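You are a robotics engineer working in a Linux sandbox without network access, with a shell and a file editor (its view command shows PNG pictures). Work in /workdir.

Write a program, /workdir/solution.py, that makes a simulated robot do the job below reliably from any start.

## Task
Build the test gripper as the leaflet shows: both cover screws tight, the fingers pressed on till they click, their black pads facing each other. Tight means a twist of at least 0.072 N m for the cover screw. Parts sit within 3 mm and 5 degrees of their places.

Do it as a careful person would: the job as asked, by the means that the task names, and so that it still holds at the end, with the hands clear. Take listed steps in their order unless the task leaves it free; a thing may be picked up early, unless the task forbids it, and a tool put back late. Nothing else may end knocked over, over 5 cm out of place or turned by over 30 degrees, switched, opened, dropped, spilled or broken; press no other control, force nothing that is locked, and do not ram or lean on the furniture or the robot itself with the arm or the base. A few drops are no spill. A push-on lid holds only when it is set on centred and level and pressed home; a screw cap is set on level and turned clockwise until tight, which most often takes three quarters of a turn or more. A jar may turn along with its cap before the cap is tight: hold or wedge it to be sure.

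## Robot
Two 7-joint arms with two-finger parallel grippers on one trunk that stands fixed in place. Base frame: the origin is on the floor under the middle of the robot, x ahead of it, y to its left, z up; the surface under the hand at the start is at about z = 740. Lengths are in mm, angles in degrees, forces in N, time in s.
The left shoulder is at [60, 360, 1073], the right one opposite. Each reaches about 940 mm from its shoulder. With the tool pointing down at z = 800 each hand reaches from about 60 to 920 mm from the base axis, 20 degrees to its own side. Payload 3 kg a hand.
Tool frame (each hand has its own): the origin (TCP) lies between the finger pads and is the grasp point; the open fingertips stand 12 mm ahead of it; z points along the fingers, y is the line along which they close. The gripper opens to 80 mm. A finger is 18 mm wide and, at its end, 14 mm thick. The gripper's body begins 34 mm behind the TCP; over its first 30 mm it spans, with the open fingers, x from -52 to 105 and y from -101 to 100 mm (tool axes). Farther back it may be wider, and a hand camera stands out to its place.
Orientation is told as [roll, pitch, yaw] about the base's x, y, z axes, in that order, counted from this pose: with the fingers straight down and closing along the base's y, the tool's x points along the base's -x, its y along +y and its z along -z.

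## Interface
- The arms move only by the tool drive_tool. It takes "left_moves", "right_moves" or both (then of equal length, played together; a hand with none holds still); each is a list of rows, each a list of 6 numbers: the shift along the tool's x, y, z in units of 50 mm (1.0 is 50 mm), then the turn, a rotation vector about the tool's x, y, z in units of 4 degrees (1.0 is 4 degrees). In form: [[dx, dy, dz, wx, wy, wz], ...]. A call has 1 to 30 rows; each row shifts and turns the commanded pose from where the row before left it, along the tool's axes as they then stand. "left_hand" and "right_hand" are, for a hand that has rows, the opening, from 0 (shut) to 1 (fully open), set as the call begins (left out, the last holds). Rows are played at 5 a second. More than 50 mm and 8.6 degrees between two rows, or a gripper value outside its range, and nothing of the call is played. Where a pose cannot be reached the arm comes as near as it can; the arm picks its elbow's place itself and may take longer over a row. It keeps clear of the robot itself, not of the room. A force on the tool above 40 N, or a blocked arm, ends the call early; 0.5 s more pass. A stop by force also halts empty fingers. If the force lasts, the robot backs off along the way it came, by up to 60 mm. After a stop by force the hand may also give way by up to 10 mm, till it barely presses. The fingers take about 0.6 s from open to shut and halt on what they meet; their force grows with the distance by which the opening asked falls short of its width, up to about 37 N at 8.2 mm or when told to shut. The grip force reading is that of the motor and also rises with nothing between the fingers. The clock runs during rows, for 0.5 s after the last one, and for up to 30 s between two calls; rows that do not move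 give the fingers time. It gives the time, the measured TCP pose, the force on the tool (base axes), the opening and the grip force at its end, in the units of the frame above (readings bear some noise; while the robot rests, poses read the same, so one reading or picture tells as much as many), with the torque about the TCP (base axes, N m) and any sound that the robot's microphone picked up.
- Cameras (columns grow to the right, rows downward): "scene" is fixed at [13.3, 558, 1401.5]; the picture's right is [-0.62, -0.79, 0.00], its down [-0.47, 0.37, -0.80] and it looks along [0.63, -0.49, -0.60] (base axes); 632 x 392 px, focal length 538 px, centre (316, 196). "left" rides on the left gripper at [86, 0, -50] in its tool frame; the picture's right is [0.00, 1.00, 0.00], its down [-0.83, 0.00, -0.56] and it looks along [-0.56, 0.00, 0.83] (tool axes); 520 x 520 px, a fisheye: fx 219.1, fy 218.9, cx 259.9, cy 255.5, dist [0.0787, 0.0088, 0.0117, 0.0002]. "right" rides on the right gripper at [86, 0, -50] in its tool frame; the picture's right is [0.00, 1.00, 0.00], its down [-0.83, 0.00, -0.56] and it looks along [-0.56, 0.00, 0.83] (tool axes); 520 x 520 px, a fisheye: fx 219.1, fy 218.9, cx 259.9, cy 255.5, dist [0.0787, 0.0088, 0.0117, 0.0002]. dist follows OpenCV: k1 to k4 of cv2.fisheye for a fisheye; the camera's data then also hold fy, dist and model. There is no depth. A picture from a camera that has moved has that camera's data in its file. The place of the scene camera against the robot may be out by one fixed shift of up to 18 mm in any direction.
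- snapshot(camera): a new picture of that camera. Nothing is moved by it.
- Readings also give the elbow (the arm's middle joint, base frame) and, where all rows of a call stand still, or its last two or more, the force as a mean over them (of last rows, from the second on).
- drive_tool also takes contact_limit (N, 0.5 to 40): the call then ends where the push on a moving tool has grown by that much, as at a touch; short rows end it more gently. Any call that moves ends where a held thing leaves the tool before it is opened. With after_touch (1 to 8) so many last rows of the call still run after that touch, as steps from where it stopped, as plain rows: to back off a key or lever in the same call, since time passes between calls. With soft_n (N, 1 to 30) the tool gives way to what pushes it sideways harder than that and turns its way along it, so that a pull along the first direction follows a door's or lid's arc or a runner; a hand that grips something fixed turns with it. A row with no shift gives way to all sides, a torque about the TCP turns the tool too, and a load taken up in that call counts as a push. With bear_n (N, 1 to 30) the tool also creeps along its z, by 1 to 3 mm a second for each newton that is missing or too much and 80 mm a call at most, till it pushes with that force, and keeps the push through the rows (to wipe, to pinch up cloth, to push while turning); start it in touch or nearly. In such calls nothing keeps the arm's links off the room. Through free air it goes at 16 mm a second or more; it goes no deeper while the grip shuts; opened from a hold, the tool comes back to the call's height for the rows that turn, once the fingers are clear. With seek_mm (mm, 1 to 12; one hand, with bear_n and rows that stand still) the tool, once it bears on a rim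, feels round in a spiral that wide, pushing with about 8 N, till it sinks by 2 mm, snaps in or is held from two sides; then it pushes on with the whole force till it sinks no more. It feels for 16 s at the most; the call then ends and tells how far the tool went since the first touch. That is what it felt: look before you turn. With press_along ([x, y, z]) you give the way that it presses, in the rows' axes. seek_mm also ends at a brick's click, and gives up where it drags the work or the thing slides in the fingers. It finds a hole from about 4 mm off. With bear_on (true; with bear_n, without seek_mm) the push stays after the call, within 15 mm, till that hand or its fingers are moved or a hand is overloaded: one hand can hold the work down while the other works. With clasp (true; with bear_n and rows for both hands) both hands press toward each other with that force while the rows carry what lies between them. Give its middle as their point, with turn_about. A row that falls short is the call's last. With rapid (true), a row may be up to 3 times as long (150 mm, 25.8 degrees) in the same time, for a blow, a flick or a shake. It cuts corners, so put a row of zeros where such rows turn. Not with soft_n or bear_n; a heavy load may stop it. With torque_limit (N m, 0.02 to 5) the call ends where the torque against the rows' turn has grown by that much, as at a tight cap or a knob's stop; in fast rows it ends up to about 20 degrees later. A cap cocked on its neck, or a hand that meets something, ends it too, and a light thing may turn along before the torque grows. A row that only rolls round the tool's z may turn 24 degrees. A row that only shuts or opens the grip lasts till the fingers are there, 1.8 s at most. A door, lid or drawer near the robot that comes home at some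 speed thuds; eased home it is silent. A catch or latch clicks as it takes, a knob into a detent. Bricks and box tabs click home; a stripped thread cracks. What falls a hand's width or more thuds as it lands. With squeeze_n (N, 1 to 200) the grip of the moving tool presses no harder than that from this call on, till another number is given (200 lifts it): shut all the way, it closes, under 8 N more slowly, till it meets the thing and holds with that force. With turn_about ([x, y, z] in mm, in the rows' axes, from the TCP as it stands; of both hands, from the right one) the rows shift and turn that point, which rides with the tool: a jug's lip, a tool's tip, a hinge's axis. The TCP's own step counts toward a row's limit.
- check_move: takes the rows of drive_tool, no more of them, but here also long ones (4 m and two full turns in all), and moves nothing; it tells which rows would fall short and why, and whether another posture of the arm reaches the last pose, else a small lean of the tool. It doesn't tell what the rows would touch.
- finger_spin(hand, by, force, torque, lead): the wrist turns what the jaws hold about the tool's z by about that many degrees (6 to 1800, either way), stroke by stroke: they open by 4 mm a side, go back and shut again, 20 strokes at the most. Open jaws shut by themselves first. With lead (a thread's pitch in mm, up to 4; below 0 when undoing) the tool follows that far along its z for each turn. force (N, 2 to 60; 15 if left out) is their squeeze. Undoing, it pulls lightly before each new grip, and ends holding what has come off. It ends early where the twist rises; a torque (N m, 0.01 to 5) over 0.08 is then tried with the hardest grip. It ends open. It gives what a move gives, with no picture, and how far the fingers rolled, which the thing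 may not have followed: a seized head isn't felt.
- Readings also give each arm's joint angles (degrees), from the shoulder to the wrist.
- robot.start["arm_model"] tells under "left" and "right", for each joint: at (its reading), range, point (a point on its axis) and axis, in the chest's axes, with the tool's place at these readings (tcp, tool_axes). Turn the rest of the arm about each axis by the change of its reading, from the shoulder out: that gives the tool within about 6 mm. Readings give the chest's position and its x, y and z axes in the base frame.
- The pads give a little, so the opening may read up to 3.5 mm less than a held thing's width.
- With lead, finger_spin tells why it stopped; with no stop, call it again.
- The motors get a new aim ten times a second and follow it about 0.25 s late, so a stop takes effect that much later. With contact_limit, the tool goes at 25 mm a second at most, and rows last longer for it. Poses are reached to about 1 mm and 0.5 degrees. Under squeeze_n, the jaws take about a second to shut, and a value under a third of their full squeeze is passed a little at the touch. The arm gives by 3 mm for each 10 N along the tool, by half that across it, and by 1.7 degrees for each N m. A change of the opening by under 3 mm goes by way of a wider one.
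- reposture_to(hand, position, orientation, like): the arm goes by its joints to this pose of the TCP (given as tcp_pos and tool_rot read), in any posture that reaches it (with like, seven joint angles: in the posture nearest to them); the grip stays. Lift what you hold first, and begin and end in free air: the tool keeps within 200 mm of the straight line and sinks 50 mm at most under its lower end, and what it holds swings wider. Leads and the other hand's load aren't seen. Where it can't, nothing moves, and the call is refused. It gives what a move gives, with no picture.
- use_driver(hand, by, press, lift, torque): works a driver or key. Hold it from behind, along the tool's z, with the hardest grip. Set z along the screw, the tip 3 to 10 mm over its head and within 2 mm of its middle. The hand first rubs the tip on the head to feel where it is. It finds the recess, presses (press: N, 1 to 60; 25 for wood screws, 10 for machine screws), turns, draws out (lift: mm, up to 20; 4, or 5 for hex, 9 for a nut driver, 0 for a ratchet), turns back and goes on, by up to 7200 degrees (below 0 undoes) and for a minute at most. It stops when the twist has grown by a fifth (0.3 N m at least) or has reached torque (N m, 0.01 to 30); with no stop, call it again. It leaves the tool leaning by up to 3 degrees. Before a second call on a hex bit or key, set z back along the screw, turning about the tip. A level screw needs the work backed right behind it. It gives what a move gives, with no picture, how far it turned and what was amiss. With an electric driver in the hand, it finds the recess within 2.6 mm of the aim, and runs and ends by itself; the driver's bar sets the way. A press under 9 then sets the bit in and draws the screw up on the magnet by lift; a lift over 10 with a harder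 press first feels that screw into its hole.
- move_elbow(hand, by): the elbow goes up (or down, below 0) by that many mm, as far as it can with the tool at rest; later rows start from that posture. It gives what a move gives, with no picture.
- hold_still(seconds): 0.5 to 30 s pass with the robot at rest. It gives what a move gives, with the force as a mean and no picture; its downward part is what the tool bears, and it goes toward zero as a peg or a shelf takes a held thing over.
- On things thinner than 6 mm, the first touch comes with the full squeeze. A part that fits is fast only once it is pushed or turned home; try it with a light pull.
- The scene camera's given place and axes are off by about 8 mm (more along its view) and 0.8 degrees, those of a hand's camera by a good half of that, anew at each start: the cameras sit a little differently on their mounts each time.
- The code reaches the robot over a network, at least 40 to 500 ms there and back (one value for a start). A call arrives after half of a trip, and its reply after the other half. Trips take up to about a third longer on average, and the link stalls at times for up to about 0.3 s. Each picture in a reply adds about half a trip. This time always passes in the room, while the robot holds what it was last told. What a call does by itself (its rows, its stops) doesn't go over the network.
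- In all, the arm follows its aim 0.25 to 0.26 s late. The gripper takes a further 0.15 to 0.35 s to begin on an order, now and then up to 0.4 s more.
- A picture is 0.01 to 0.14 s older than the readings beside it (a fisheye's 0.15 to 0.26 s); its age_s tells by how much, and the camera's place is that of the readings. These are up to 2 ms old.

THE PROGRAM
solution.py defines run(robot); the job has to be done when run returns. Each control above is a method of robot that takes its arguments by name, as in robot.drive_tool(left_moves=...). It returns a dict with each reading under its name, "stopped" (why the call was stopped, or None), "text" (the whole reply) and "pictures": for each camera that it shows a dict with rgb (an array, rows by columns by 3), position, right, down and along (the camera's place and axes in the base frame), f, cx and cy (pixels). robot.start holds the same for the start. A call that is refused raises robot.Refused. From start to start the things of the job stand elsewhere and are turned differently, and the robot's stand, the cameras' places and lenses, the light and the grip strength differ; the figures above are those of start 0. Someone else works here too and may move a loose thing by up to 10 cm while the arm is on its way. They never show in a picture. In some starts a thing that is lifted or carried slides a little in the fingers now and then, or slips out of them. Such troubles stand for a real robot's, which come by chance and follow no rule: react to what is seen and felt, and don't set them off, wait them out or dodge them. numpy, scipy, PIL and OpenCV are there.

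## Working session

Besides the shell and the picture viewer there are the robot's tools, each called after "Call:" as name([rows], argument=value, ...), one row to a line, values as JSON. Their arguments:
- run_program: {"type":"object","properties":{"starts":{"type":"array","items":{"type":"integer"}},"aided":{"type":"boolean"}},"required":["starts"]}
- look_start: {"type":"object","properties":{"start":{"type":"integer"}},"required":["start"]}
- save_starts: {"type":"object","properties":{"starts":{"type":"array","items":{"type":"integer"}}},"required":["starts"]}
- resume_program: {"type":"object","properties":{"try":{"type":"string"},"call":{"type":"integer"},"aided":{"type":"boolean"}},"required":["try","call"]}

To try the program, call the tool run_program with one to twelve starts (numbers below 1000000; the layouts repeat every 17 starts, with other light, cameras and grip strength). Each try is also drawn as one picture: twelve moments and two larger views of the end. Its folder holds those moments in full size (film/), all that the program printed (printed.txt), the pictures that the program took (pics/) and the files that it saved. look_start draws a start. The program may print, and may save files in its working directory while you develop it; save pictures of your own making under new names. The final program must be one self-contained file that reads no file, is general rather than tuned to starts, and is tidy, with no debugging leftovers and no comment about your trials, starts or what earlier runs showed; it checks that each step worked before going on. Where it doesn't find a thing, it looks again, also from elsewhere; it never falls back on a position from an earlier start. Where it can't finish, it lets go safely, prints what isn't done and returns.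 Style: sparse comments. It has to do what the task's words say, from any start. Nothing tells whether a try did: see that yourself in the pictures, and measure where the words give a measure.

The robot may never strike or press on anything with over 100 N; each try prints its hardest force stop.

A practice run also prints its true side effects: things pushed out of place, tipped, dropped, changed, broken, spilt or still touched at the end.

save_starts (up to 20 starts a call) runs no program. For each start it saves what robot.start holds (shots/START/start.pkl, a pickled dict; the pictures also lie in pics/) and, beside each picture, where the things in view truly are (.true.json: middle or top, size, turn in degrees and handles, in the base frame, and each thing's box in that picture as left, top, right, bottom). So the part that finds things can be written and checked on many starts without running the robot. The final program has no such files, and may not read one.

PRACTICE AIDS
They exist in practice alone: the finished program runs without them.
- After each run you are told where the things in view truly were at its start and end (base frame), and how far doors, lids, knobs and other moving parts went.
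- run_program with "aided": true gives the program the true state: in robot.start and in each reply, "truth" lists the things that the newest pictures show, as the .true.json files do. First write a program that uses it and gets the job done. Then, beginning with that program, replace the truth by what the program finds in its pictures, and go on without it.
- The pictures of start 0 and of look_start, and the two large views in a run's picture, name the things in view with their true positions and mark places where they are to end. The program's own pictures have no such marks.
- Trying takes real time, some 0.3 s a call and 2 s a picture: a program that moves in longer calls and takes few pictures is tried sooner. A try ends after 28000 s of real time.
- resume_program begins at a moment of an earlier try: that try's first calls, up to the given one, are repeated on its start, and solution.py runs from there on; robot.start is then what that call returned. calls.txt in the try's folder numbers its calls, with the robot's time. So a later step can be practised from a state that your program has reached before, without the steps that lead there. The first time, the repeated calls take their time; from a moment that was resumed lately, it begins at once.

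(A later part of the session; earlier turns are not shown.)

```bash
cd /workdir; ls; wc -l src/*.py dev/*.py; cat solution.py; cat dev/harness.py
```

```text
dev
pics
runs
shots
solution.py
src
start0
   183 src/a_geom.py
    94 src/b_shapes.py
   288 src/c_vision.py
   200 src/d_arm.py
   266 src/e_bench.py
   112 src/f_crew.py
   160 src/g_grips.py
   272 src/h_hands.py
   283 src/i_build.py
    74 dev/base.py
     2 dev/build.py
    11 dev/e1.py
    16 dev/e2.py
     4 dev/ed.py
    32 dev/ex.py
   151 dev/harness.py
    10 dev/lib.py
    23 dev/mock.py
     5 dev/sheet.py
     4 dev/stub.py
    17 dev/t_close.py
    16 dev/t_find.py
    38 dev/t_plan.py
    12 dev/t_room.py
    53 dev/t_screw.py
    99 dev/tools.py
     8 dev/v4.py
  2433 total
import sys
sys.path.insert(0,'/workdir/dev')
import harness
def run(robot): harness.run(robot,secs=2300,troubles=5)
from tools import *
import traceback
LOG=None; RB=None; SHOTS=[]; DEPTH=[0]
def log(*a):
    st=RB.last
    print('%4d %4.0f'%(RB.n,st['clock']),'  '*DEPTH[0]+' '.join(str(x) for x in a),file=LOG,flush=True)
LIMIT=dict(clock=1e9,troubles=99)
class Abort(Exception): pass
class Spy(Counted):
    def __init__(s,robot,n=0): super().__init__(robot,n); s.seen=[]; s.keys=None; s.last=robot.start; s.truth=robot.start.get('truth',[])
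    def __getattr__(s,k):
        f=getattr(s.r,k)
        def g(**a):
            s.n+=1; r=f(**a)
            if 'clock' in r: s.last=r
            if s.last['clock']>LIMIT['clock'] or LIMIT['troubles']<0: raise Abort()
            if k=='snapshot':
                s.truth=r.get('truth',[])
                for t in s.truth:
                    if t['name'] in('cover screw','gripper finger','kit screwdriver','jaw rack','pinion','red cover','gripper body'):
                        old=[o for o in s.seen if o['name']==t['name']]
                        if not any(np.abs(np.array(o['centre'])-t['centre']).max()<3 and abs(o['tilt']-t['tilt'])<8 for o in old):
                            s.seen.append(t)
                            if s.n>27 and (t['centre'][2]<787 or t['tilt']>8 and t['name']!='kit screwdriver'): log('~ truth',t['name'],t['centre'],t['yaw'],t['tilt'])
            else:
                o=[l.replace('the force on the tool changed by as much as was asked;','touch|').split('|')[0].replace('stopped in ','')[:230] for l in odd(r) if l and not l.startswith('stops so far')]
                h='left' if 'left_moves' in a or a.get('hand')=='left' else 'right'
                if k=='use_driver' and not s.keys: s.keys=1; log([x for x in r if not x.startswith(('left','right'))],r.get('stopped'))
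                if k=='use_driver' and 'turned' not in r: r['turned']=float(r['text'].split('turned:')[1].split()[0]); log('NO KEY turned')
                if o: log('!',k[:6],o,np.round(r[h+'_tcp_pos'],1),'F',np.round(r[h+'_wrist_force'],1))
            return r
        return g
def tr(p):
    k='driver' if p.kind=='screwdriver' else p.kind; c=carry(p.T,p.shape.middle)+(p.T[:3,2]*2.7 if k=='body' else 0)
    ts=[t for t in RB.truth if KIND.get(t['name'])==k]
    if not ts: return ''
    t=min(ts,key=lambda t:np.linalg.norm(c-t['centre'])); return 'err %s true yaw %.0f tilt %s'%((c-t['centre']).round(1),t['yaw'],t['tilt'])
def shot(tag,views,t,others=()):
    try:
        for v in views[:2]:
            sh,uv,nn=outline(v,t,others); c=v.project(carry(t.place(v),t.shape.middle)); h=(np.abs(uv-c).max() if len(uv) else 60)+14; size=240; s=size/2/h
            m=cv2.warpAffine(v.rgb,np.array([[s,0,size/2-s*c[0]],[0,s,size/2-s*c[1]]]),(size,size),flags=cv2.INTER_CUBIC); m=(255*(m/255.)**0.7).astype(np.uint8)
            for p in (uv-c)*s+size/2: cv2.circle(m,(int(p[0]*16),int(p[1]*16)),10,(0,255,255),-1,cv2.LINE_AA,4)
            m=np.ascontiguousarray(m[::-1,::-1]); cv2.putText(m,'%d %s'%(RB.n,tag),(2,12),0,.42,(255,255,0),1,cv2.LINE_AA)
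            os.makedirs('o',exist_ok=True); cv2.imwrite('o/%04d_%03d.png'%(RB.n,len(SHOTS)),m[:,:,::-1]); SHOTS.append(0)
    except Exception as e: log('shot failed',repr(e))
def safe(f,*a,**k):
    try: f(*a,**k)
    except Exception as e: log('hook failed',f.__name__,repr(e))
def wrap(owner,name,before=None,after=None):
    f=getattr(owner,name)
    def g(*a,**k):
        if before: safe(before,*a,**k)
        DEPTH[0]+=1
        try: r=f(*a,**k)
        except Trouble as e:
            DEPTH[0]-=1
            if not hasattr(e,'told'): e.told=1; log('TROUBLE in',name,e)
            raise
        DEPTH[0]-=1
        if after: safe(after,r,*a,**k)
        return r
    setattr(owner,name,g)
LAST={}
def dump(tag,obj):
    os.makedirs('d',exist_ok=True); keep('d/%04d_%s'%(RB.n,tag),obj+(RB.truth,))
def install():
    def a_loc(r,b,views,name,spot,reach,skip=None):
        if skip is not None or reach>30 and name!='body' and name!='cover':
            log('locate',name,'%.2f'%r[0],r[1] and ps(r[1].T),r[1] and tr(r[1])); r[1] and shot('loc %s %.2f'%(name,r[0]),views,r[1],b.scenery[-1:])
            if r[0]<KINDS[name].sure+.08: dump('loc',(b,views,name,spot,reach,skip))
    wrap(Bench,'locate',after=a_loc)
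    def b_disc(b,views,thorough=False): LAST['known']=list(b.parts)
    def a_disc(r,b,views,thorough=False):
        log('discover',len(views),[(p.kind,p.middle.round().astype(int).tolist()) for p in b.parts if p not in LAST['known']],'n',len(b.parts))
        if len(b.parts)<10: dump('disc',(b,views))
    wrap(Bench,'discover',b_disc,a_disc)
    def a_choose(p,b,arms,part,goals,*a):
        if p or len(goals)>1: log('plan',part.kind,p and '%s price %.1f grip %.0f w%.0f open %.0f lean %.0f>%.0f'%(p.arm.name,p.price,p.grip.price,p.grip.width,p.opening,leaning((part.T@p.grip.T)[2,2]),leaning((p.goal@p.grip.T)[2,2])),p and ps(p.goal))
    wrap(sol,'choose',after=a_choose)
    def a_match(r,views,t,others=()): LAST['match']=(r,views,t,others)
    wrap(sol,'match',after=a_match)
    def a_follow(r,views,t,*a): LAST['match']=(r,views,t,())
    wrap(sol,'follow',after=a_follow)
    def b_hold(s,arm,views): LAST['held']=arm.held.T
    def a_hold(r,s,arm,views):
        h=arm.held; D=h.T@inverse(LAST['held']); m=match(views,h,s.scenery)
        log('hold',h.kind,'%.2f'%m,'moved',D[:3,3].round(1),np.degrees(rotvec(D[:3,:3])).round(1),'gap',arm.gap,'origin',h.T[:3,3].round(1),tr(Thing(h.kind,h.shape,arm.load)).split('true')[0]); shot('hold %.2f'%m,views,h,s.scenery)
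    wrap(Handler,'check_driver',b_hold,a_hold)
    def b_track(s,views,*a): LAST['body']=s.body.T
    def a_track(r,s,views,*a): log('track %.2f'%LAST['match'][0],'moved',(s.body.T-LAST['body'])[:2,3].round(1),'%.1f'%apart(s.body.T,LAST['body'])[1],ps(s.body.T))
    wrap(Handler,'track',b_track,a_track)
    def b_grasp(s,arm,name,T,grip):
        r,views,t,o=LAST['match']; log('hover %.2f'%r,(t.T-T)[:3,3].round(1),'off',(inverse(arm.pose)@T@grip.T)[:3,3].round(1))
    wrap(Handler,'grasp',b_grasp,lambda r,s,arm,*a:log('grasped',arm.name,arm.gap))
    def b_feel(a,*r): LAST['feel']=a.pose
    wrap(Arm,'feel',b_feel,lambda r,a,*k:log('felt',(a.pose-LAST['feel'])[:3,3].round(1),a.read('wrist_force')))
    def a_ins(r,s,arm,place): log('inserted',ps(inverse(s.body.T@place)@arm.load),'F',arm.read('wrist_force'))
    wrap(Builder,'insert',after=a_ins)
    def a_seat(r,s,part):
        pl=min(s.open_places(part.kind),key=lambda T:np.linalg.norm(s.misfit(part,T)[0])); off,arc=s.misfit(part,pl)
        if np.linalg.norm(off)<25: log('seated',r,part.kind,off.round(1),'%.1f'%arc,'m %.2f'%LAST['match'][0],tr(part)); shot('seat %s'%r,LAST['match'][1],part,s.scenery)
    wrap(Builder,'seated',after=a_seat)
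    for n in ('find','examine','look_round','find_work','pick','set_down','bring','rearrange','recover'): wrap(Handler,n,before=(lambda s,*a,n=n:log(n)) if n in('look_round','find_work','recover','rearrange') else None)
    wrap(Crew,'survey',before=lambda s,*a:log('survey',a))
    def a_tune(r,b,views): log('tuned',[(c.name,(c.error*[1,1,1,57,57,57]).round(2)) for c in {v.camera for v in views}],'level %.2f'%b.level)
    wrap(Bench,'tune',after=a_tune)
    wrap(Handler,'hand_over',before=lambda s,g,*a:log('hand over from',g.name))
    wrap(Handler,'make_room',before=lambda s,p:log('make room for',p.kind))
    wrap(Handler,'slide',before=lambda s,p,g:log('slide',p.kind,(inverse(g)@p.T)[:3,3].round(1)))
    wrap(Builder,'centre',after=lambda r,s,n:log('centred',[(inverse(s.body.T)@p.T)[0,3].round(1) for p in s.fitted(n)],[tr(p) for p in s.fitted(n)]))
    wrap(Builder,'drive',before=lambda s,p:log('drive'),after=lambda r,s,p:log('driven',(inverse(s.body.T)@p.T)[:3,3].round(1),tr(p)))
    wrap(Builder,'clear_up',before=lambda *a:LIMIT.update(troubles=LIMIT['troubles']-1))
    wrap(Builder,'mount'); wrap(Builder,'tighten'); wrap(Builder,'set_up')
    def b_call(s,control,**a):
        if control=='use_driver': log('screws',[tr(p) for p in s.fitted('screw')])
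    f=Rig.call
    def call(s,control,**a): b_call(s,control,**a); return f(s,control,**a)
    Rig.call=call
def drops(seed,kinds):
    rng=np.random.default_rng(seed); travel=Crew.travel; done=set()
    def g(s,arm,T,gap=None):
        if arm.held and arm.held.kind in kinds and LAST['step'] not in done and apart(arm.aim,T)[0]>40:
            done.add(LAST['step']); rise,rest=s.route(arm,T); arm.play(rise)
            k=int(len(rest)*(rng.uniform(0,.7) if rng.random()<.55 else rng.uniform(.65,.95)))
            arm.play(rest[:k]); arm.play(rest[k:k+3],gap=min(arm.gap+14,80)); arm.wait(3,gap=0)
            log('INJECTED DROP',arm.held.kind,carry(arm.load,arm.held.shape.middle).round(),'%d/%d'%(k,len(rest)),'gap',arm.gap); LIMIT['troubles']+=1
            raise Trouble('injected')
        return travel(s,arm,T,gap)
    Crew.travel=g
def run(robot,resume=None,last=99,secs=1900,troubles=5,drop=None,drive=True):
    global LOG,RB
    if drop: drops(int(abs(robot.start['left_tcp_pos'][0])*1000+time.time()),drop)
    if not drive: Builder.drive=lambda s,p:None
    sol.print=lambda *a:log('PRINT',*a)
    LIMIT.update(clock=robot.start['clock']+secs,troubles=troubles)
    LOG=open('log.txt','w'); RB=Spy(robot,resume[1] if resume else 0); install(); t0=time.process_time(); w0=time.time()
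    try:
        if resume:
            builder,k=restore(resume[0],RB); builder.state=robot.start
        else: builder,k=Builder(RB),0
        steps=builder.steps()
        try:
            while k<min(last,len(steps)):
                LAST['step']=k; keep('step%02d'%k,(builder,k)); log('=====',k,steps[k][0],'cpu %.0f wall %.0f'%(time.process_time()-t0,time.time()-w0))
                builder.insist(*steps[k][1:]); k+=1
            keep('step%02d'%k,(builder,k)); print('done',k)
        except Trouble as e: print('Gave up at step',k,e)
        builder.clear_up(); log('end cpu %.0f wall %.0f'%(time.process_time()-t0,time.time()-w0))
    except Abort: print('ABORTED by watchdog'); log('aborted')
    except Exception: log(traceback.format_exc()); print('CRASH',traceback.format_exc()[-100:])
```

```bash
cd /workdir; cat src/i_build.py
```

```text
# ---------------------------------------------------------------- the job

# The heights above its place at which a part is lined up on the way in, and how far short of it it counts as in.
STAGES = {'pinion': (15,), 'rack': (15,), 'cover': (26, 8), 'screw': (12,), 'finger': (19,)}
NEARLY_IN = {'pinion': 6, 'rack': 8, 'cover': 2.5, 'screw': 2.1, 'finger': 11}

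# The driver's tip, over the body's top: where it is offered to a screw, and where it is in a screw that is home.
OFFERED, SUNK = 19.5, 8.2
TIGHT, PATIENCE = 0.2, 5400.0


class Builder(Handler):
    def __init__(self, robot):
        super().__init__(robot)
        self.tight, self.doubtful = [], []

    @property
    def body(self):
        return self.bench.built[0]

    def fitted(self, name):
        return [p for p in self.bench.built if p.kind == name]

    def insist(self, step, *arguments):
        for tries_left in range(7, -1, -1):
            try:
                return step(*arguments)
            except Trouble as trouble:
                if not tries_left or self.state['clock'] > PATIENCE:
                    raise
                print(f'{trouble}; trying again')
                self.clear_up(isinstance(trouble, Mislaid))

    def clear_up(self, mislaid=False):
        for _ in range(3):
            try:
                self.recover()
                if mislaid:
                    self.find_work()
                return
            except Trouble as trouble:
                print(trouble)

    def workplaces(self, body):
        return [(price + abs(yaw) / 45, T) for yaw in (0, 30, -30, 60, -60, 90)
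                for price, spot in clearings(self.bench, self.arms.values(), body, BODY.corners @ turn(Z, yaw).T)
                for T in twins('body', standing(BODY, spot, turn(Z, yaw)))]

    def set_up(self):
        """Stands the body where both hands have room, and sets both cameras by it."""
        bench, body = self.bench, self.find('body')
        if not (moved := self.bring(body, self.workplaces(body))):
            self.make_room(body)
            raise Trouble('the body was hemmed in')
        body = moved
        views = []
        for name in sorted(HANDS, key=lambda n: apart(self.arms[n].aim, body.T)[0]):
            views += self.watch(self.take_turn(name), body, 4, 160.0)
        refine(views, [body], SPANS, LOOSE, bench.scenery)
        if match(views, body, bench.scenery) < 0.45 or angle(body.T[:3, 2], Z) > 2:
            raise Trouble('the body does not stand as it should')
        bench.tune(views)
        bench.board.T[2, 3] = body.T[2, 3] - BODY_HEIGHT
        bench.built.append(body)
        bench.move_work(body.T)

    def open_places(self, name):
        """The places for the kind that are still empty; a finger's follows its rack."""
        back = inverse(self.body.T)
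        places = PLACES[name]
        if name == 'finger':
            places = [back @ rack.T @ pose((0, 0, POCKET + 7)) for rack in self.fitted('rack')]
        return [T for T in places if all(apart(back @ p.T, T)[0] > 15 for p in self.fitted(name))]

    def misfit(self, part, place):
        """How far the part is from the place, in the place's axes, and by what angle."""
        off = min((inverse(self.body.T @ place) @ T for T in twins(part.kind, part.T)), key=lambda T: apart(T, pose())[1])
        return off[:3, 3], angle(off[:3, 2], Z) if KINDS[part.kind].spins > 2 else apart(off, pose())[1]

    def seated(self, part):
        for place in self.open_places(part.kind):
            off, arc = self.misfit(part, place)
            if part.kind == 'screw':
                off[2] = max(off[2] - 0.5, 0)
            limits = {'rack': (12, 1.5, 1.5), 'finger': (6, 1.5, 1.5)}.get(part.kind, 1.5)
            if (np.abs(off) < limits).all() and arc < (7 if part.kind == 'screw' else 4):
                return True
        return False

    def mount(self, name):
        for _ in range(6):
            part = self.find(name)
            if self.seated(part):
                return self.accept(part)
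            goals = [(0.0, T) for place in self.open_places(name) for T in twins(name, self.body.T @ place)]
            if plan := choose(self.bench, self.arms.values(), part, goals, 32):
                arm, goal = self.pick(part, plan), plan.goal
                break
            if plan := self.turn_up(part):
                arm = self.hand_over(self.pick(part, plan), plan.goal, TOP_GRIPS[name])
                if (goal := destination(self.bench, arm, goals)) is not None:
                    break
                self.put_back(arm)
            else:
                self.rearrange(part)
        else:
            raise Trouble(f'the {name} cannot be brought to its place')
        place = inverse(self.body.T) @ goal
        self.insert(arm, place)
        self.bench.move_work(shifted(self.body.T, (arm.load - self.body.T @ place)[:3, 3]))
        self.confirm(arm, self.let_go(arm, self.body.T @ place), place)

    def insert(self, arm, place):
        name, stages = arm.held.kind, STAGES[arm.held.kind]

        def tool(height):
            return arm.bringing(self.body.T @ shifted(place, height * Z))

        def short():
            arm.check_grip()
            return (inverse(self.body.T) @ arm.load)[2, 3] - place[2, 3]

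        self.travel(arm, tool(stages[0] + 14))
        for _ in range(3):
            self.track(self.look(arm.name))
            snaps = self.snaps
            for height in stages:
                if not arm.move(tool(height), step=3.0, degrees=2.0, contact_limit=6):
                    break
                arm.settle(tool(height))
            else:
                arm.move(tool(-1.0), step=1.5, contact_limit=6)
            if short() > 2.1:
                arm.feel(3, 8)
            if name == 'screw' and 2.1 < short() < 5:
                arm.feel(2, 8)
            if short() < NEARLY_IN[name] and (name != 'finger' or self.press_home(arm, snaps)):
                return
            arm.shift((stages[0] + 6 - short()) * Z, step=3.0)
        raise Trouble(f'the {name} does not go in')

    def press_home(self, arm, snaps):
        for force in (8, 14, 22):
            if self.snaps == snaps:
                arm.shift(-(2 + force / 3) * Z, step=0.8, contact_limit=force)
        return self.snaps > snaps

    def confirm(self, arm, part, place):
        views = self.watch(arm, part, 2, 150.0 + 0.4 * part.shape.radius)
        self.track(views, FAINT)
        part.T = self.body.T @ place
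        rating = follow(views, part, (3, 3, 3, 4, 4, 4), self.scenery, self.bench.in_place(part.kind, part.middle))
        if rating < 0.42 or not self.seated(part):
            self.bench.parts.remove(part)
            self.astray.append((part.kind, part.middle))
            raise Trouble(f'the {part.kind} does not sit in its place')
        self.accept(part)

    def accept(self, part):
        place = min(PLACES[part.kind], key=lambda T: apart(self.body.T @ T, part.T)[0] + apart(self.body.T @ T, part.T)[1] / 99)
        slide = self.misfit(part, place)[0] * (part.kind in SLIDING, 0, 0)
        part.T = self.body.T @ place @ pose(slide)
        self.bench.built.append(part)

    def centre(self, name):
        """Slides the racks, by their posts or by the fingers on them, to their places."""
        for _ in range(4):
            parts = self.fitted(name)
            views = self.watch(self.nearer(self.body.middle), Thing('work', COVER, shifted(self.body.T, 10 * Z)), 3, 190.0)
            self.track(views)
            for part in parts:
                place = min(PLACES[name], key=lambda T: apart(self.body.T @ T, part.T)[1])
                trials = [(part.T, np.arange(-12, 13, 1.5)[:, None] * part.T[:3, 0])]
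                follow(views, part, (4, 4, 0.3, 0.3, 0.3, 0.3), self.scenery, trials)
                part.T = self.body.T @ place @ pose(self.misfit(part, place)[0] * X)
            places = [self.body.T @ min(PLACES[name], key=lambda T: apart(self.body.T @ T, p.T)[1]) for p in parts]
            astray = [(p, T) for p, T in zip(parts, places) if apart(p.T, T)[0] > 1.3]
            if not astray:
                return
            for part, goal in astray:
                self.slide(part, goal)
        raise Trouble(f'a {name} does not stay in its place')

    def tighten(self):
        while self.doubtful:
            self.bench.built.remove(self.doubtful.pop())
        while self.open_places('screw'):
            self.mount('screw')
        if slack := [screw for screw in self.fitted('screw') if screw not in self.tight]:
            arm = self.take_driver()
            for screw in slack:
                self.drive(screw)
                self.tight.append(screw)
            self.put_back(arm)

    def take_driver(self):
        for _ in range(4):
            driver = self.find('screwdriver')
            if plan := self.turn_up(driver):
                return self.pass_driver(self.pick(driver, plan))
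            if self.driver_is_home(driver) or not self.bring(driver, [(0.0, self.driver_home)]):
                self.make_room(driver)
        raise Trouble('there is no way to take hold of the screwdriver')

    def size_up(self, screw):
        """Holds the driver over the screw, and sees how it sits in the fingers and where the work stands."""
        left, right = self.arms['left'], self.arms['right']
        posts = [self.watching('right', self.body.T[:3, 3] + 50 * Z, distance, yaw, elevation)
                 for distance in (380, 420) for yaw in (85, 70, 100) for elevation in (25, 35)]
        self.travel(right, next(self.free(right, posts), posts[0]), 80)
        self.travel(left, self.offering(screw, 20))
        views = self.look(*HANDS)
        self.check_driver(left, views)
        self.track(views)

    def offering(self, screw, above=0.0):
        tip = (*screw.T[:2, 3], self.body.T[2, 3] + OFFERED + above)
        return pose(tip - DOWN @ self.arms['left'].held.T[:3, 3], DOWN)

    def drive(self, screw):
        """Turns the screw till it has twice refused to go on, with its head down on the cover."""
        left, misses, refusals = self.arms['left'], 0, 0
        self.size_up(screw)
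        for _ in range(14):
            crept = left.held.T[:3, 3] - TOP_GRIPS['screwdriver'][0].T[:3, 3]
            if misses % 3 == 2 or abs(crept[2]) > 7 or np.linalg.norm(crept) > 22:
                self.pass_driver(self.pass_driver(left))
                self.size_up(screw)
                misses += misses % 3 == 2
            left.move(self.offering(screw), step=4.0, contact_limit=6)
            left.settle(self.offering(screw))
            reply = self.call('use_driver', hand='left', by=3000, press=8, lift=4, torque=TIGHT)
            left.aim = stop = left.pose
            left.shift(20 * Z, step=5.0)
            self.size_up(screw)
            if 'twist has grown' in reply['text'] and (stop @ left.held.T)[2, 3] < self.body.T[2, 3] + SUNK + 2:
                if refusals and reply['turned'] < 45:
                    return
                refusals += 1
            elif reply['turned'] < 90:
                misses += 1
            if misses > 4:
                break
        self.doubtful.append(screw)
        raise Trouble('a screw does not get tight')

    def driver_is_home(self, driver):
        home = driver.T if self.driver_home is None else self.driver_home
        return apart(driver.T, home)[0] < 25 and angle(driver.T[:3, 2], home[:3, 2]) < 12

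    def put_driver_back(self):
        for _ in range(4):
            driver = self.find('screwdriver')
            if self.driver_is_home(driver):
                return
            if not self.bring(driver, [(0.0, self.driver_home)]):
                self.make_room(driver)
        raise Trouble('the screwdriver does not stay in its place')

    def steps(self):
        return [('stand the body ready', self.set_up), ('put the pinion in', self.mount, 'pinion'),
                ('put the first rack in', self.mount, 'rack'), ('line it up', self.centre, 'rack'),
                ('put the second rack in', self.mount, 'rack'), ('line it up', self.centre, 'rack'),
                ('put the cover on', self.mount, 'cover'),
                ('put the first screw in', self.mount, 'screw'), ('put the second screw in', self.mount, 'screw'),
                ('tighten the screws', self.tighten), ('line the racks up', self.centre, 'rack'),
                ('press the first finger on', self.mount, 'finger'), ('press the second finger on', self.mount, 'finger'),
                ('put the screwdriver back', self.put_driver_back), ('line the fingers up', self.centre, 'finger')]


def run(robot):
    builder = Builder(robot)
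    steps = builder.steps()
    try:
        while steps:
            builder.insist(*steps[0][1:])
            steps.pop(0)
        print('The gripper is built.')
    except Trouble as trouble:
        print(f'Gave up: {trouble}. Not done: {", ".join(step[0] for step in steps)}.')
    builder.clear_up()
```

```bash
cd /workdir; cat src/h_hands.py
```

```text
# ---------------------------------------------------------------- finding, picking up and setting down

FLAT, IN_HAND = (4, 4, 0.05, 0.05, 0.05, 4), (1, 0.1, 2.5, 1, 4, 1)


class Handler(Crew):
    def __init__(self, robot):
        super().__init__(robot)
        self.astray, self.driver_home = [], None
        views = self.survey(*SURVEYS[0])
        self.bench.tune(views)
        self.bench.discover(views)

    @property
    def scenery(self):
        return self.bench.scenery + [arm.held for arm in self.arms.values() if arm.held]

    def find(self, name):
        """The loose part of the kind that lies nearest to the work, measured from close by."""
        bench = self.bench
        centre = bench.built[0].middle if bench.built else bench.board.middle
        surveys, searched = iter(SURVEYS[1:] + SURVEYS[:1]), not bench.built
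        for _ in range(16):
            if self.astray:
                self.look_round(*self.astray.pop())
            elif bench.loose(name):
                part = min(bench.loose(name), key=lambda p: np.linalg.norm(p.middle - centre))
                if self.examine(part):
                    return part
            elif not searched and name in bench.lost:
                self.astray, searched = [(name, centre)], True
            elif plan := next(surveys, None):
                bench.discover(self.survey(*plan), thorough=True)
                bench.lost |= set() if bench.loose(name) else {name}
        raise Trouble(f'the {name} cannot be found')

    def examine(self, part):
        bench, kind = self.bench, KINDS[part.kind]
        count, distance = (3, 120.0) if part.kind == 'screw' else (2, 160.0 + 0.4 * kind.shape.radius)
        views = self.watch(self.nearer(part.middle), part, count, distance)
        rating, seen = bench.locate(views, part.kind, carry(part.T, kind.mark), 10, part)
        if rating > kind.sure:
            part.T = seen.T
            return True
        bench.parts.remove(part)
        bench.ruled_out.append(part)
        bench.discover(views)
        return False

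    def look_round(self, name, spot):
        """Looks for a part that has got away, and at what it may have hit."""
        bench = self.bench
        spot = np.r_[spot[:2], Relief(bench, bench.built, spot, 3)(spot) + 5]
        bench.ruled_out = []
        bench.lost.add(name)
        views = self.watch(self.nearer(spot), Thing(name, PINION, pose(spot)), 3, 210.0)
        bench.parts = [p for p in bench.parts if p in bench.built or np.linalg.norm(p.middle - spot) > 110
                       or match(views, p, bench.scenery) > 0.7 * KINDS[p.kind].sure]
        if bench.built and bench.off_parts(pose(spot), [Thing(name, PINION, pose())], bench.built) < 35:
            self.track(views, FAINT)
            rating, seen = bench.locate(views, name, spot, 35)
            if rating > KINDS[name].sure + 0.05:
                bench.parts.append(seen)
        bench.discover(views, thorough=True)

    def track(self, views, least=0.45):
        """Follows the work as it shifts on the board."""
        built = self.bench.built
        anchor = next((p for p in built if p.kind == 'cover'), built[0])
        seen = Thing(anchor.kind, anchor.shape, anchor.T)
        trials = [(anchor.T @ pose(R=turn(Z, yaw)), grid(15, 15, 1.5).reshape(-1, 3)) for yaw in range(-12, 13, 2)]
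        if follow(views, seen, FLAT, [p for p in self.scenery if p is not anchor], trials) < least:
            raise Mislaid('the work is not where it was')
        self.bench.move_work(seen.T @ inverse(anchor.T) @ built[0].T)

    def find_work(self):
        bench, built, parts = self.bench, self.bench.built, self.bench.parts
        body = built[0]
        views = self.watch(self.nearer(body.middle), body, 3, 270.0)
        bench.built, bench.parts = [], [p for p in parts if p not in built]
        rating, seen = bench.locate(views, 'body', body.middle, 120)
        bench.built, bench.parts = built, parts
        if rating > FAINT:
            bench.move_work(min(twins('body', seen.T), key=lambda T: apart(T, body.T)[1]))

    def pick(self, part, plan):
        arm, grip = self.take_turn(plan.arm.name), plan.grip
        self.travel(arm, part.T @ grip.T @ pose((0, 0, -32)), plan.opening)
        views, seen = self.look(arm.name), Thing(part.kind, part.shape, part.T)
        others = [p for p in self.scenery if p is not part]
        refine(views, [seen], SPANS, (3, 3, 0.05, 0.2, 0.2, 3), others)
        shift = apart(seen.T @ grip.T, part.T @ grip.T)[0]
        if shift > 3 or match(views, seen, others) < 0.5 * KINDS[part.kind].sure:
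            raise Trouble(f'the {part.kind} is not where it was')
        T = part.T @ grip.T
        if not arm.move(T @ pose((0, 0, -3)), step=5.0, contact_limit=8):
            raise Trouble(f'something is in the way of taking the {part.kind}')
        arm.settle(T @ pose((0, 0, -3)))
        arm.move(T, step=1.5)
        arm.settle(T, within=0.4, tries=2)
        if part.kind == 'screwdriver' and self.driver_home is None:
            self.driver_home = part.T
        self.grasp(arm, part.kind, part.T, grip)
        self.bench.parts.remove(part)
        arm.shift(20 * Z, step=5.0)
        return arm

    def grasp(self, arm, name, T, grip):
        """Shuts the hand, which stands at the grip, on the part at T."""
        off = (inverse(arm.pose) @ T @ grip.T)[:3, 3]
        arm.wait(3, gap=0)
        if not max(grip.width - 4, EMPTY) < arm.gap < grip.width + 2.5:
            raise Trouble(f'the {name} is not between the fingers as it should be')
        arm.held = Thing(name, KINDS[name].shape, pose(off * (1, 0, 1)) @ inverse(grip.T), arm.name)
        arm.taken_from = T

    def check_driver(self, arm, views):
        """Sees how the screwdriver sits in the fingers now."""
        arm.check_grip()
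        others, down = [p for p in self.scenery if p is not arm.held], -arm.pose[2, :3]
        fits = []
        for slide, pitch in itertools.product((0, 6, 13), (0, -4, 4, -9, 9)):
            seen = Thing('screwdriver', DRIVER, pose(slide * down, turn(Y, pitch)) @ arm.held.T, arm.name)
            refine(views, [seen], SPANS[1:], IN_HAND, others)
            fits.append((match(views, seen, others) - 0.03 * bool(slide or pitch), seen.T))
        arm.held.T = max(fits, key=lambda fit: fit[0])[1]

    def station(self, arm, T):
        """Where, away from the work, the arm holds a part upright by a grip from the side."""
        side = np.sign(arm.model.shoulder[1])
        y = side * np.clip(side * self.bench.built[0].T[1, 3] + 170, 60, 230)
        return pose((520, y, self.bench.level + 235 - T[2, 3]), turn(Z, 90 * side - heading(-T[:3, 2])))

    def turn_up(self, part):
        """A plan for picking up a part that lies flat, so that it can be handed over; None if there is none."""
        plans = [choose(self.bench, [arm], part, [(0.0, self.station(arm, grip.T))], 95, [grip])
                 for arm in self.arms.values() for grip in SIDE_GRIPS.get(part.kind, ())
                 if arm.name == 'right' or part.kind != 'screwdriver']
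        return min(filter(None, plans), key=lambda plan: plan.price, default=None)

    def hand_over(self, giver, station, grips):
        name, taker = giver.held.kind, next(arm for arm in self.arms.values() if arm is not giver)
        giving = [Thing(p.kind, p.shape, giver.bringing(station) @ p.T) for p in hand_parts(None, giver.gap)]
        grip = min(grips, key=lambda g: taker.strain([station @ g.T])[0]
                   - self.bench.off_parts(station @ g.T, hand_parts(None, g.width + 18), giving, 10))
        self.park(taker)
        self.travel(giver, giver.bringing(station))
        giver.check_grip()
        self.travel(taker, station @ grip.T @ pose((0, 0, -75)), 80)
        for _ in range(2 * (name == 'screwdriver')):
            giver.settle(giver.bringing(station))
            self.check_driver(giver, self.look(*HANDS))
        T = giver.load
        if name == 'screwdriver':
            T = pose(T[:3, 3], swing(Z, T[:3, 2]) @ station[:3, :3])
        if not taker.move(T @ grip.T, step=8.0, degrees=2.0, gap=grip.width + 18, contact_limit=8):
            self.withdraw(taker, grip.width + 18, 75.0)
            raise Trouble(f'the hands met on the way to the {name}')
        taker.settle(T @ grip.T)
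        self.grasp(taker, name, T, grip)
        giver.held, taker.taken_from = None, None
        self.withdraw(giver, giver.gap + 24, 75.0)
        self.park(giver)
        return taker

    def pass_driver(self, giver):
        """The right hand holds the screwdriver from the side, the left one from behind."""
        station = self.station(self.arms['right'], SIDE_GRIPS['screwdriver'][0].T)
        return self.hand_over(giver, station, (TOP_GRIPS if giver.name == 'right' else SIDE_GRIPS)['screwdriver'])

    def let_go(self, arm, T):
        arm.check_grip()
        part = Thing(arm.held.kind, arm.held.shape, T)
        self.bench.parts.append(part)
        arm.held = None
        self.withdraw(arm, min(arm.gap + 10, 80))
        return part

    def withdraw(self, arm, gap, distance=35.0):
        arm.wait(2, gap=gap)
        arm.move(arm.aim @ pose((0, 0, -distance)), step=10.0)

    def set_down(self, arm, goal):
        self.travel(arm, arm.bringing(shifted(goal, 25 * Z)))
        if arm.move(arm.bringing(shifted(goal, 5 * Z)), step=5.0, contact_limit=9):
            arm.move(arm.bringing(shifted(goal, -0.7 * Z)), step=1.5, contact_limit=6)
        return self.let_go(arm, goal)

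    def bring(self, part, goals):
        """Carries the part to one of the goals; gives None if it cannot be taken."""
        if plan := choose(self.bench, self.arms.values(), part, goals, 85):
            return self.set_down(self.pick(part, plan), plan.goal)
        return None

    def slide(self, part, goal):
        """Draws a part of the work, or the whole of it by its body, to the goal."""
        plan = choose(self.bench, self.arms.values(), part, [(0.0, part.T)], 15)
        if plan is None:
            raise Trouble(f'there is no way to take hold of the {part.kind}')
        arm, T = self.take_turn(plan.arm.name), part.T @ plan.grip.T
        self.travel(arm, T @ pose((0, 0, -35)), plan.opening)
        if not arm.move(T, step=4.0, contact_limit=8):
            raise Trouble(f'something is in the way of taking the {part.kind}')
        arm.settle(T)
        arm.wait(3, gap=0)
        if part.kind == 'body':
            arm.move(goal @ plan.grip.T, step=3.0, contact_limit=16)
            self.bench.move_work(arm.pose @ inverse(plan.grip.T))
        else:
            arm.move(goal @ plan.grip.T, step=1.0, contact_limit=6)
            arm.settle(goal @ plan.grip.T, tries=2)
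            part.T = goal
        self.withdraw(arm, plan.opening)

    def free_spots(self, part, attitudes):
        shape, spots = part.shape, functools.partial(clearings, self.bench, self.arms.values(), part)
        turned = [(extra, turn(Z, yaw) @ R) for extra, R in attitudes for yaw in range(45, 360, 45)]
        round_spots = spots(ring(shape.radius + 10, 0, n=8)) if shape.radius < 60 else []
        return [(price + extra, standing(shape, spot, R)) for extra, R in turned
                for price, spot in round_spots or spots((shape.corners - shape.middle) @ R.T)]

    def rearrange(self, part):
        """Sets the part on a free spot, as near to upright as it can be."""
        tips = {'finger': 9, 'pinion': 32, 'rack': 12}.get(part.kind)
        attitudes = [(30.0, part.T[:3, :3])]
        if tips:
            attitudes += [(0.0, np.eye(3))] + [(4.0, turn(axis, s * tips)) for axis in (X, Y) for s in (-1, 1)]
        if part.kind == 'pinion':
            attitudes += [(price, R @ turn(Y, 180)) for price, R in attitudes[1:]]
        if part.kind == 'rack' and part.T[2, 2] < -0.2:
            attitudes += [(12.0, swing(side, -Z)) for side in (-X, Y, -Y)]
        if not self.bring(part, self.free_spots(part, attitudes)):
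            self.make_room(part)

    def make_room(self, part):
        """Moves away what hems the part in."""
        bench = self.bench
        room = {p: bench.off_parts(np.eye(4), [part], [p], 150) - (p.middle[2] - bench.level) for p in bench.parts
                if p is not part and p not in bench.built[1:]}
        for other in sorted((p for p in room if room[p] < 90), key=room.get):
            if other in bench.built:
                if (goal := way_off(bench, part)) is not None:
                    return self.slide(other, goal)
            elif self.examine(other) and self.bring(other, self.free_spots(other, [(0.0, other.T[:3, :3])])):
                return None
        raise Trouble(f'there is no way to take hold of the {part.kind}')

    def put_back(self, arm):
        if arm.held.kind == 'screwdriver' and arm.name == 'left':
            arm = self.pass_driver(arm)
        goal = self.driver_home if arm.held.kind == 'screwdriver' else arm.taken_from
        if goal is None:
            goal = destination(self.bench, arm, self.free_spots(arm.held, [(0.0, np.eye(3))]))
        if goal is None:
            raise Trouble(f'there is no room to set the {arm.held.kind} down')
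        self.set_down(arm, goal)
        return arm

    def recover(self):
        """Empties the hands and parks them."""
        for arm in sorted(self.arms.values(), key=lambda a: bool(a.held)):
            arm.aim = arm.pose
            if not arm.held:
                self.withdraw(arm, min(arm.gap + 10, 80), 20.0)
            elif arm.gap < EMPTY:
                self.astray.append((arm.held.kind, carry(arm.load, arm.held.shape.middle)))
                arm.held = None
            else:
                self.untangle(self.put_back(arm))
            self.untangle(arm)
```

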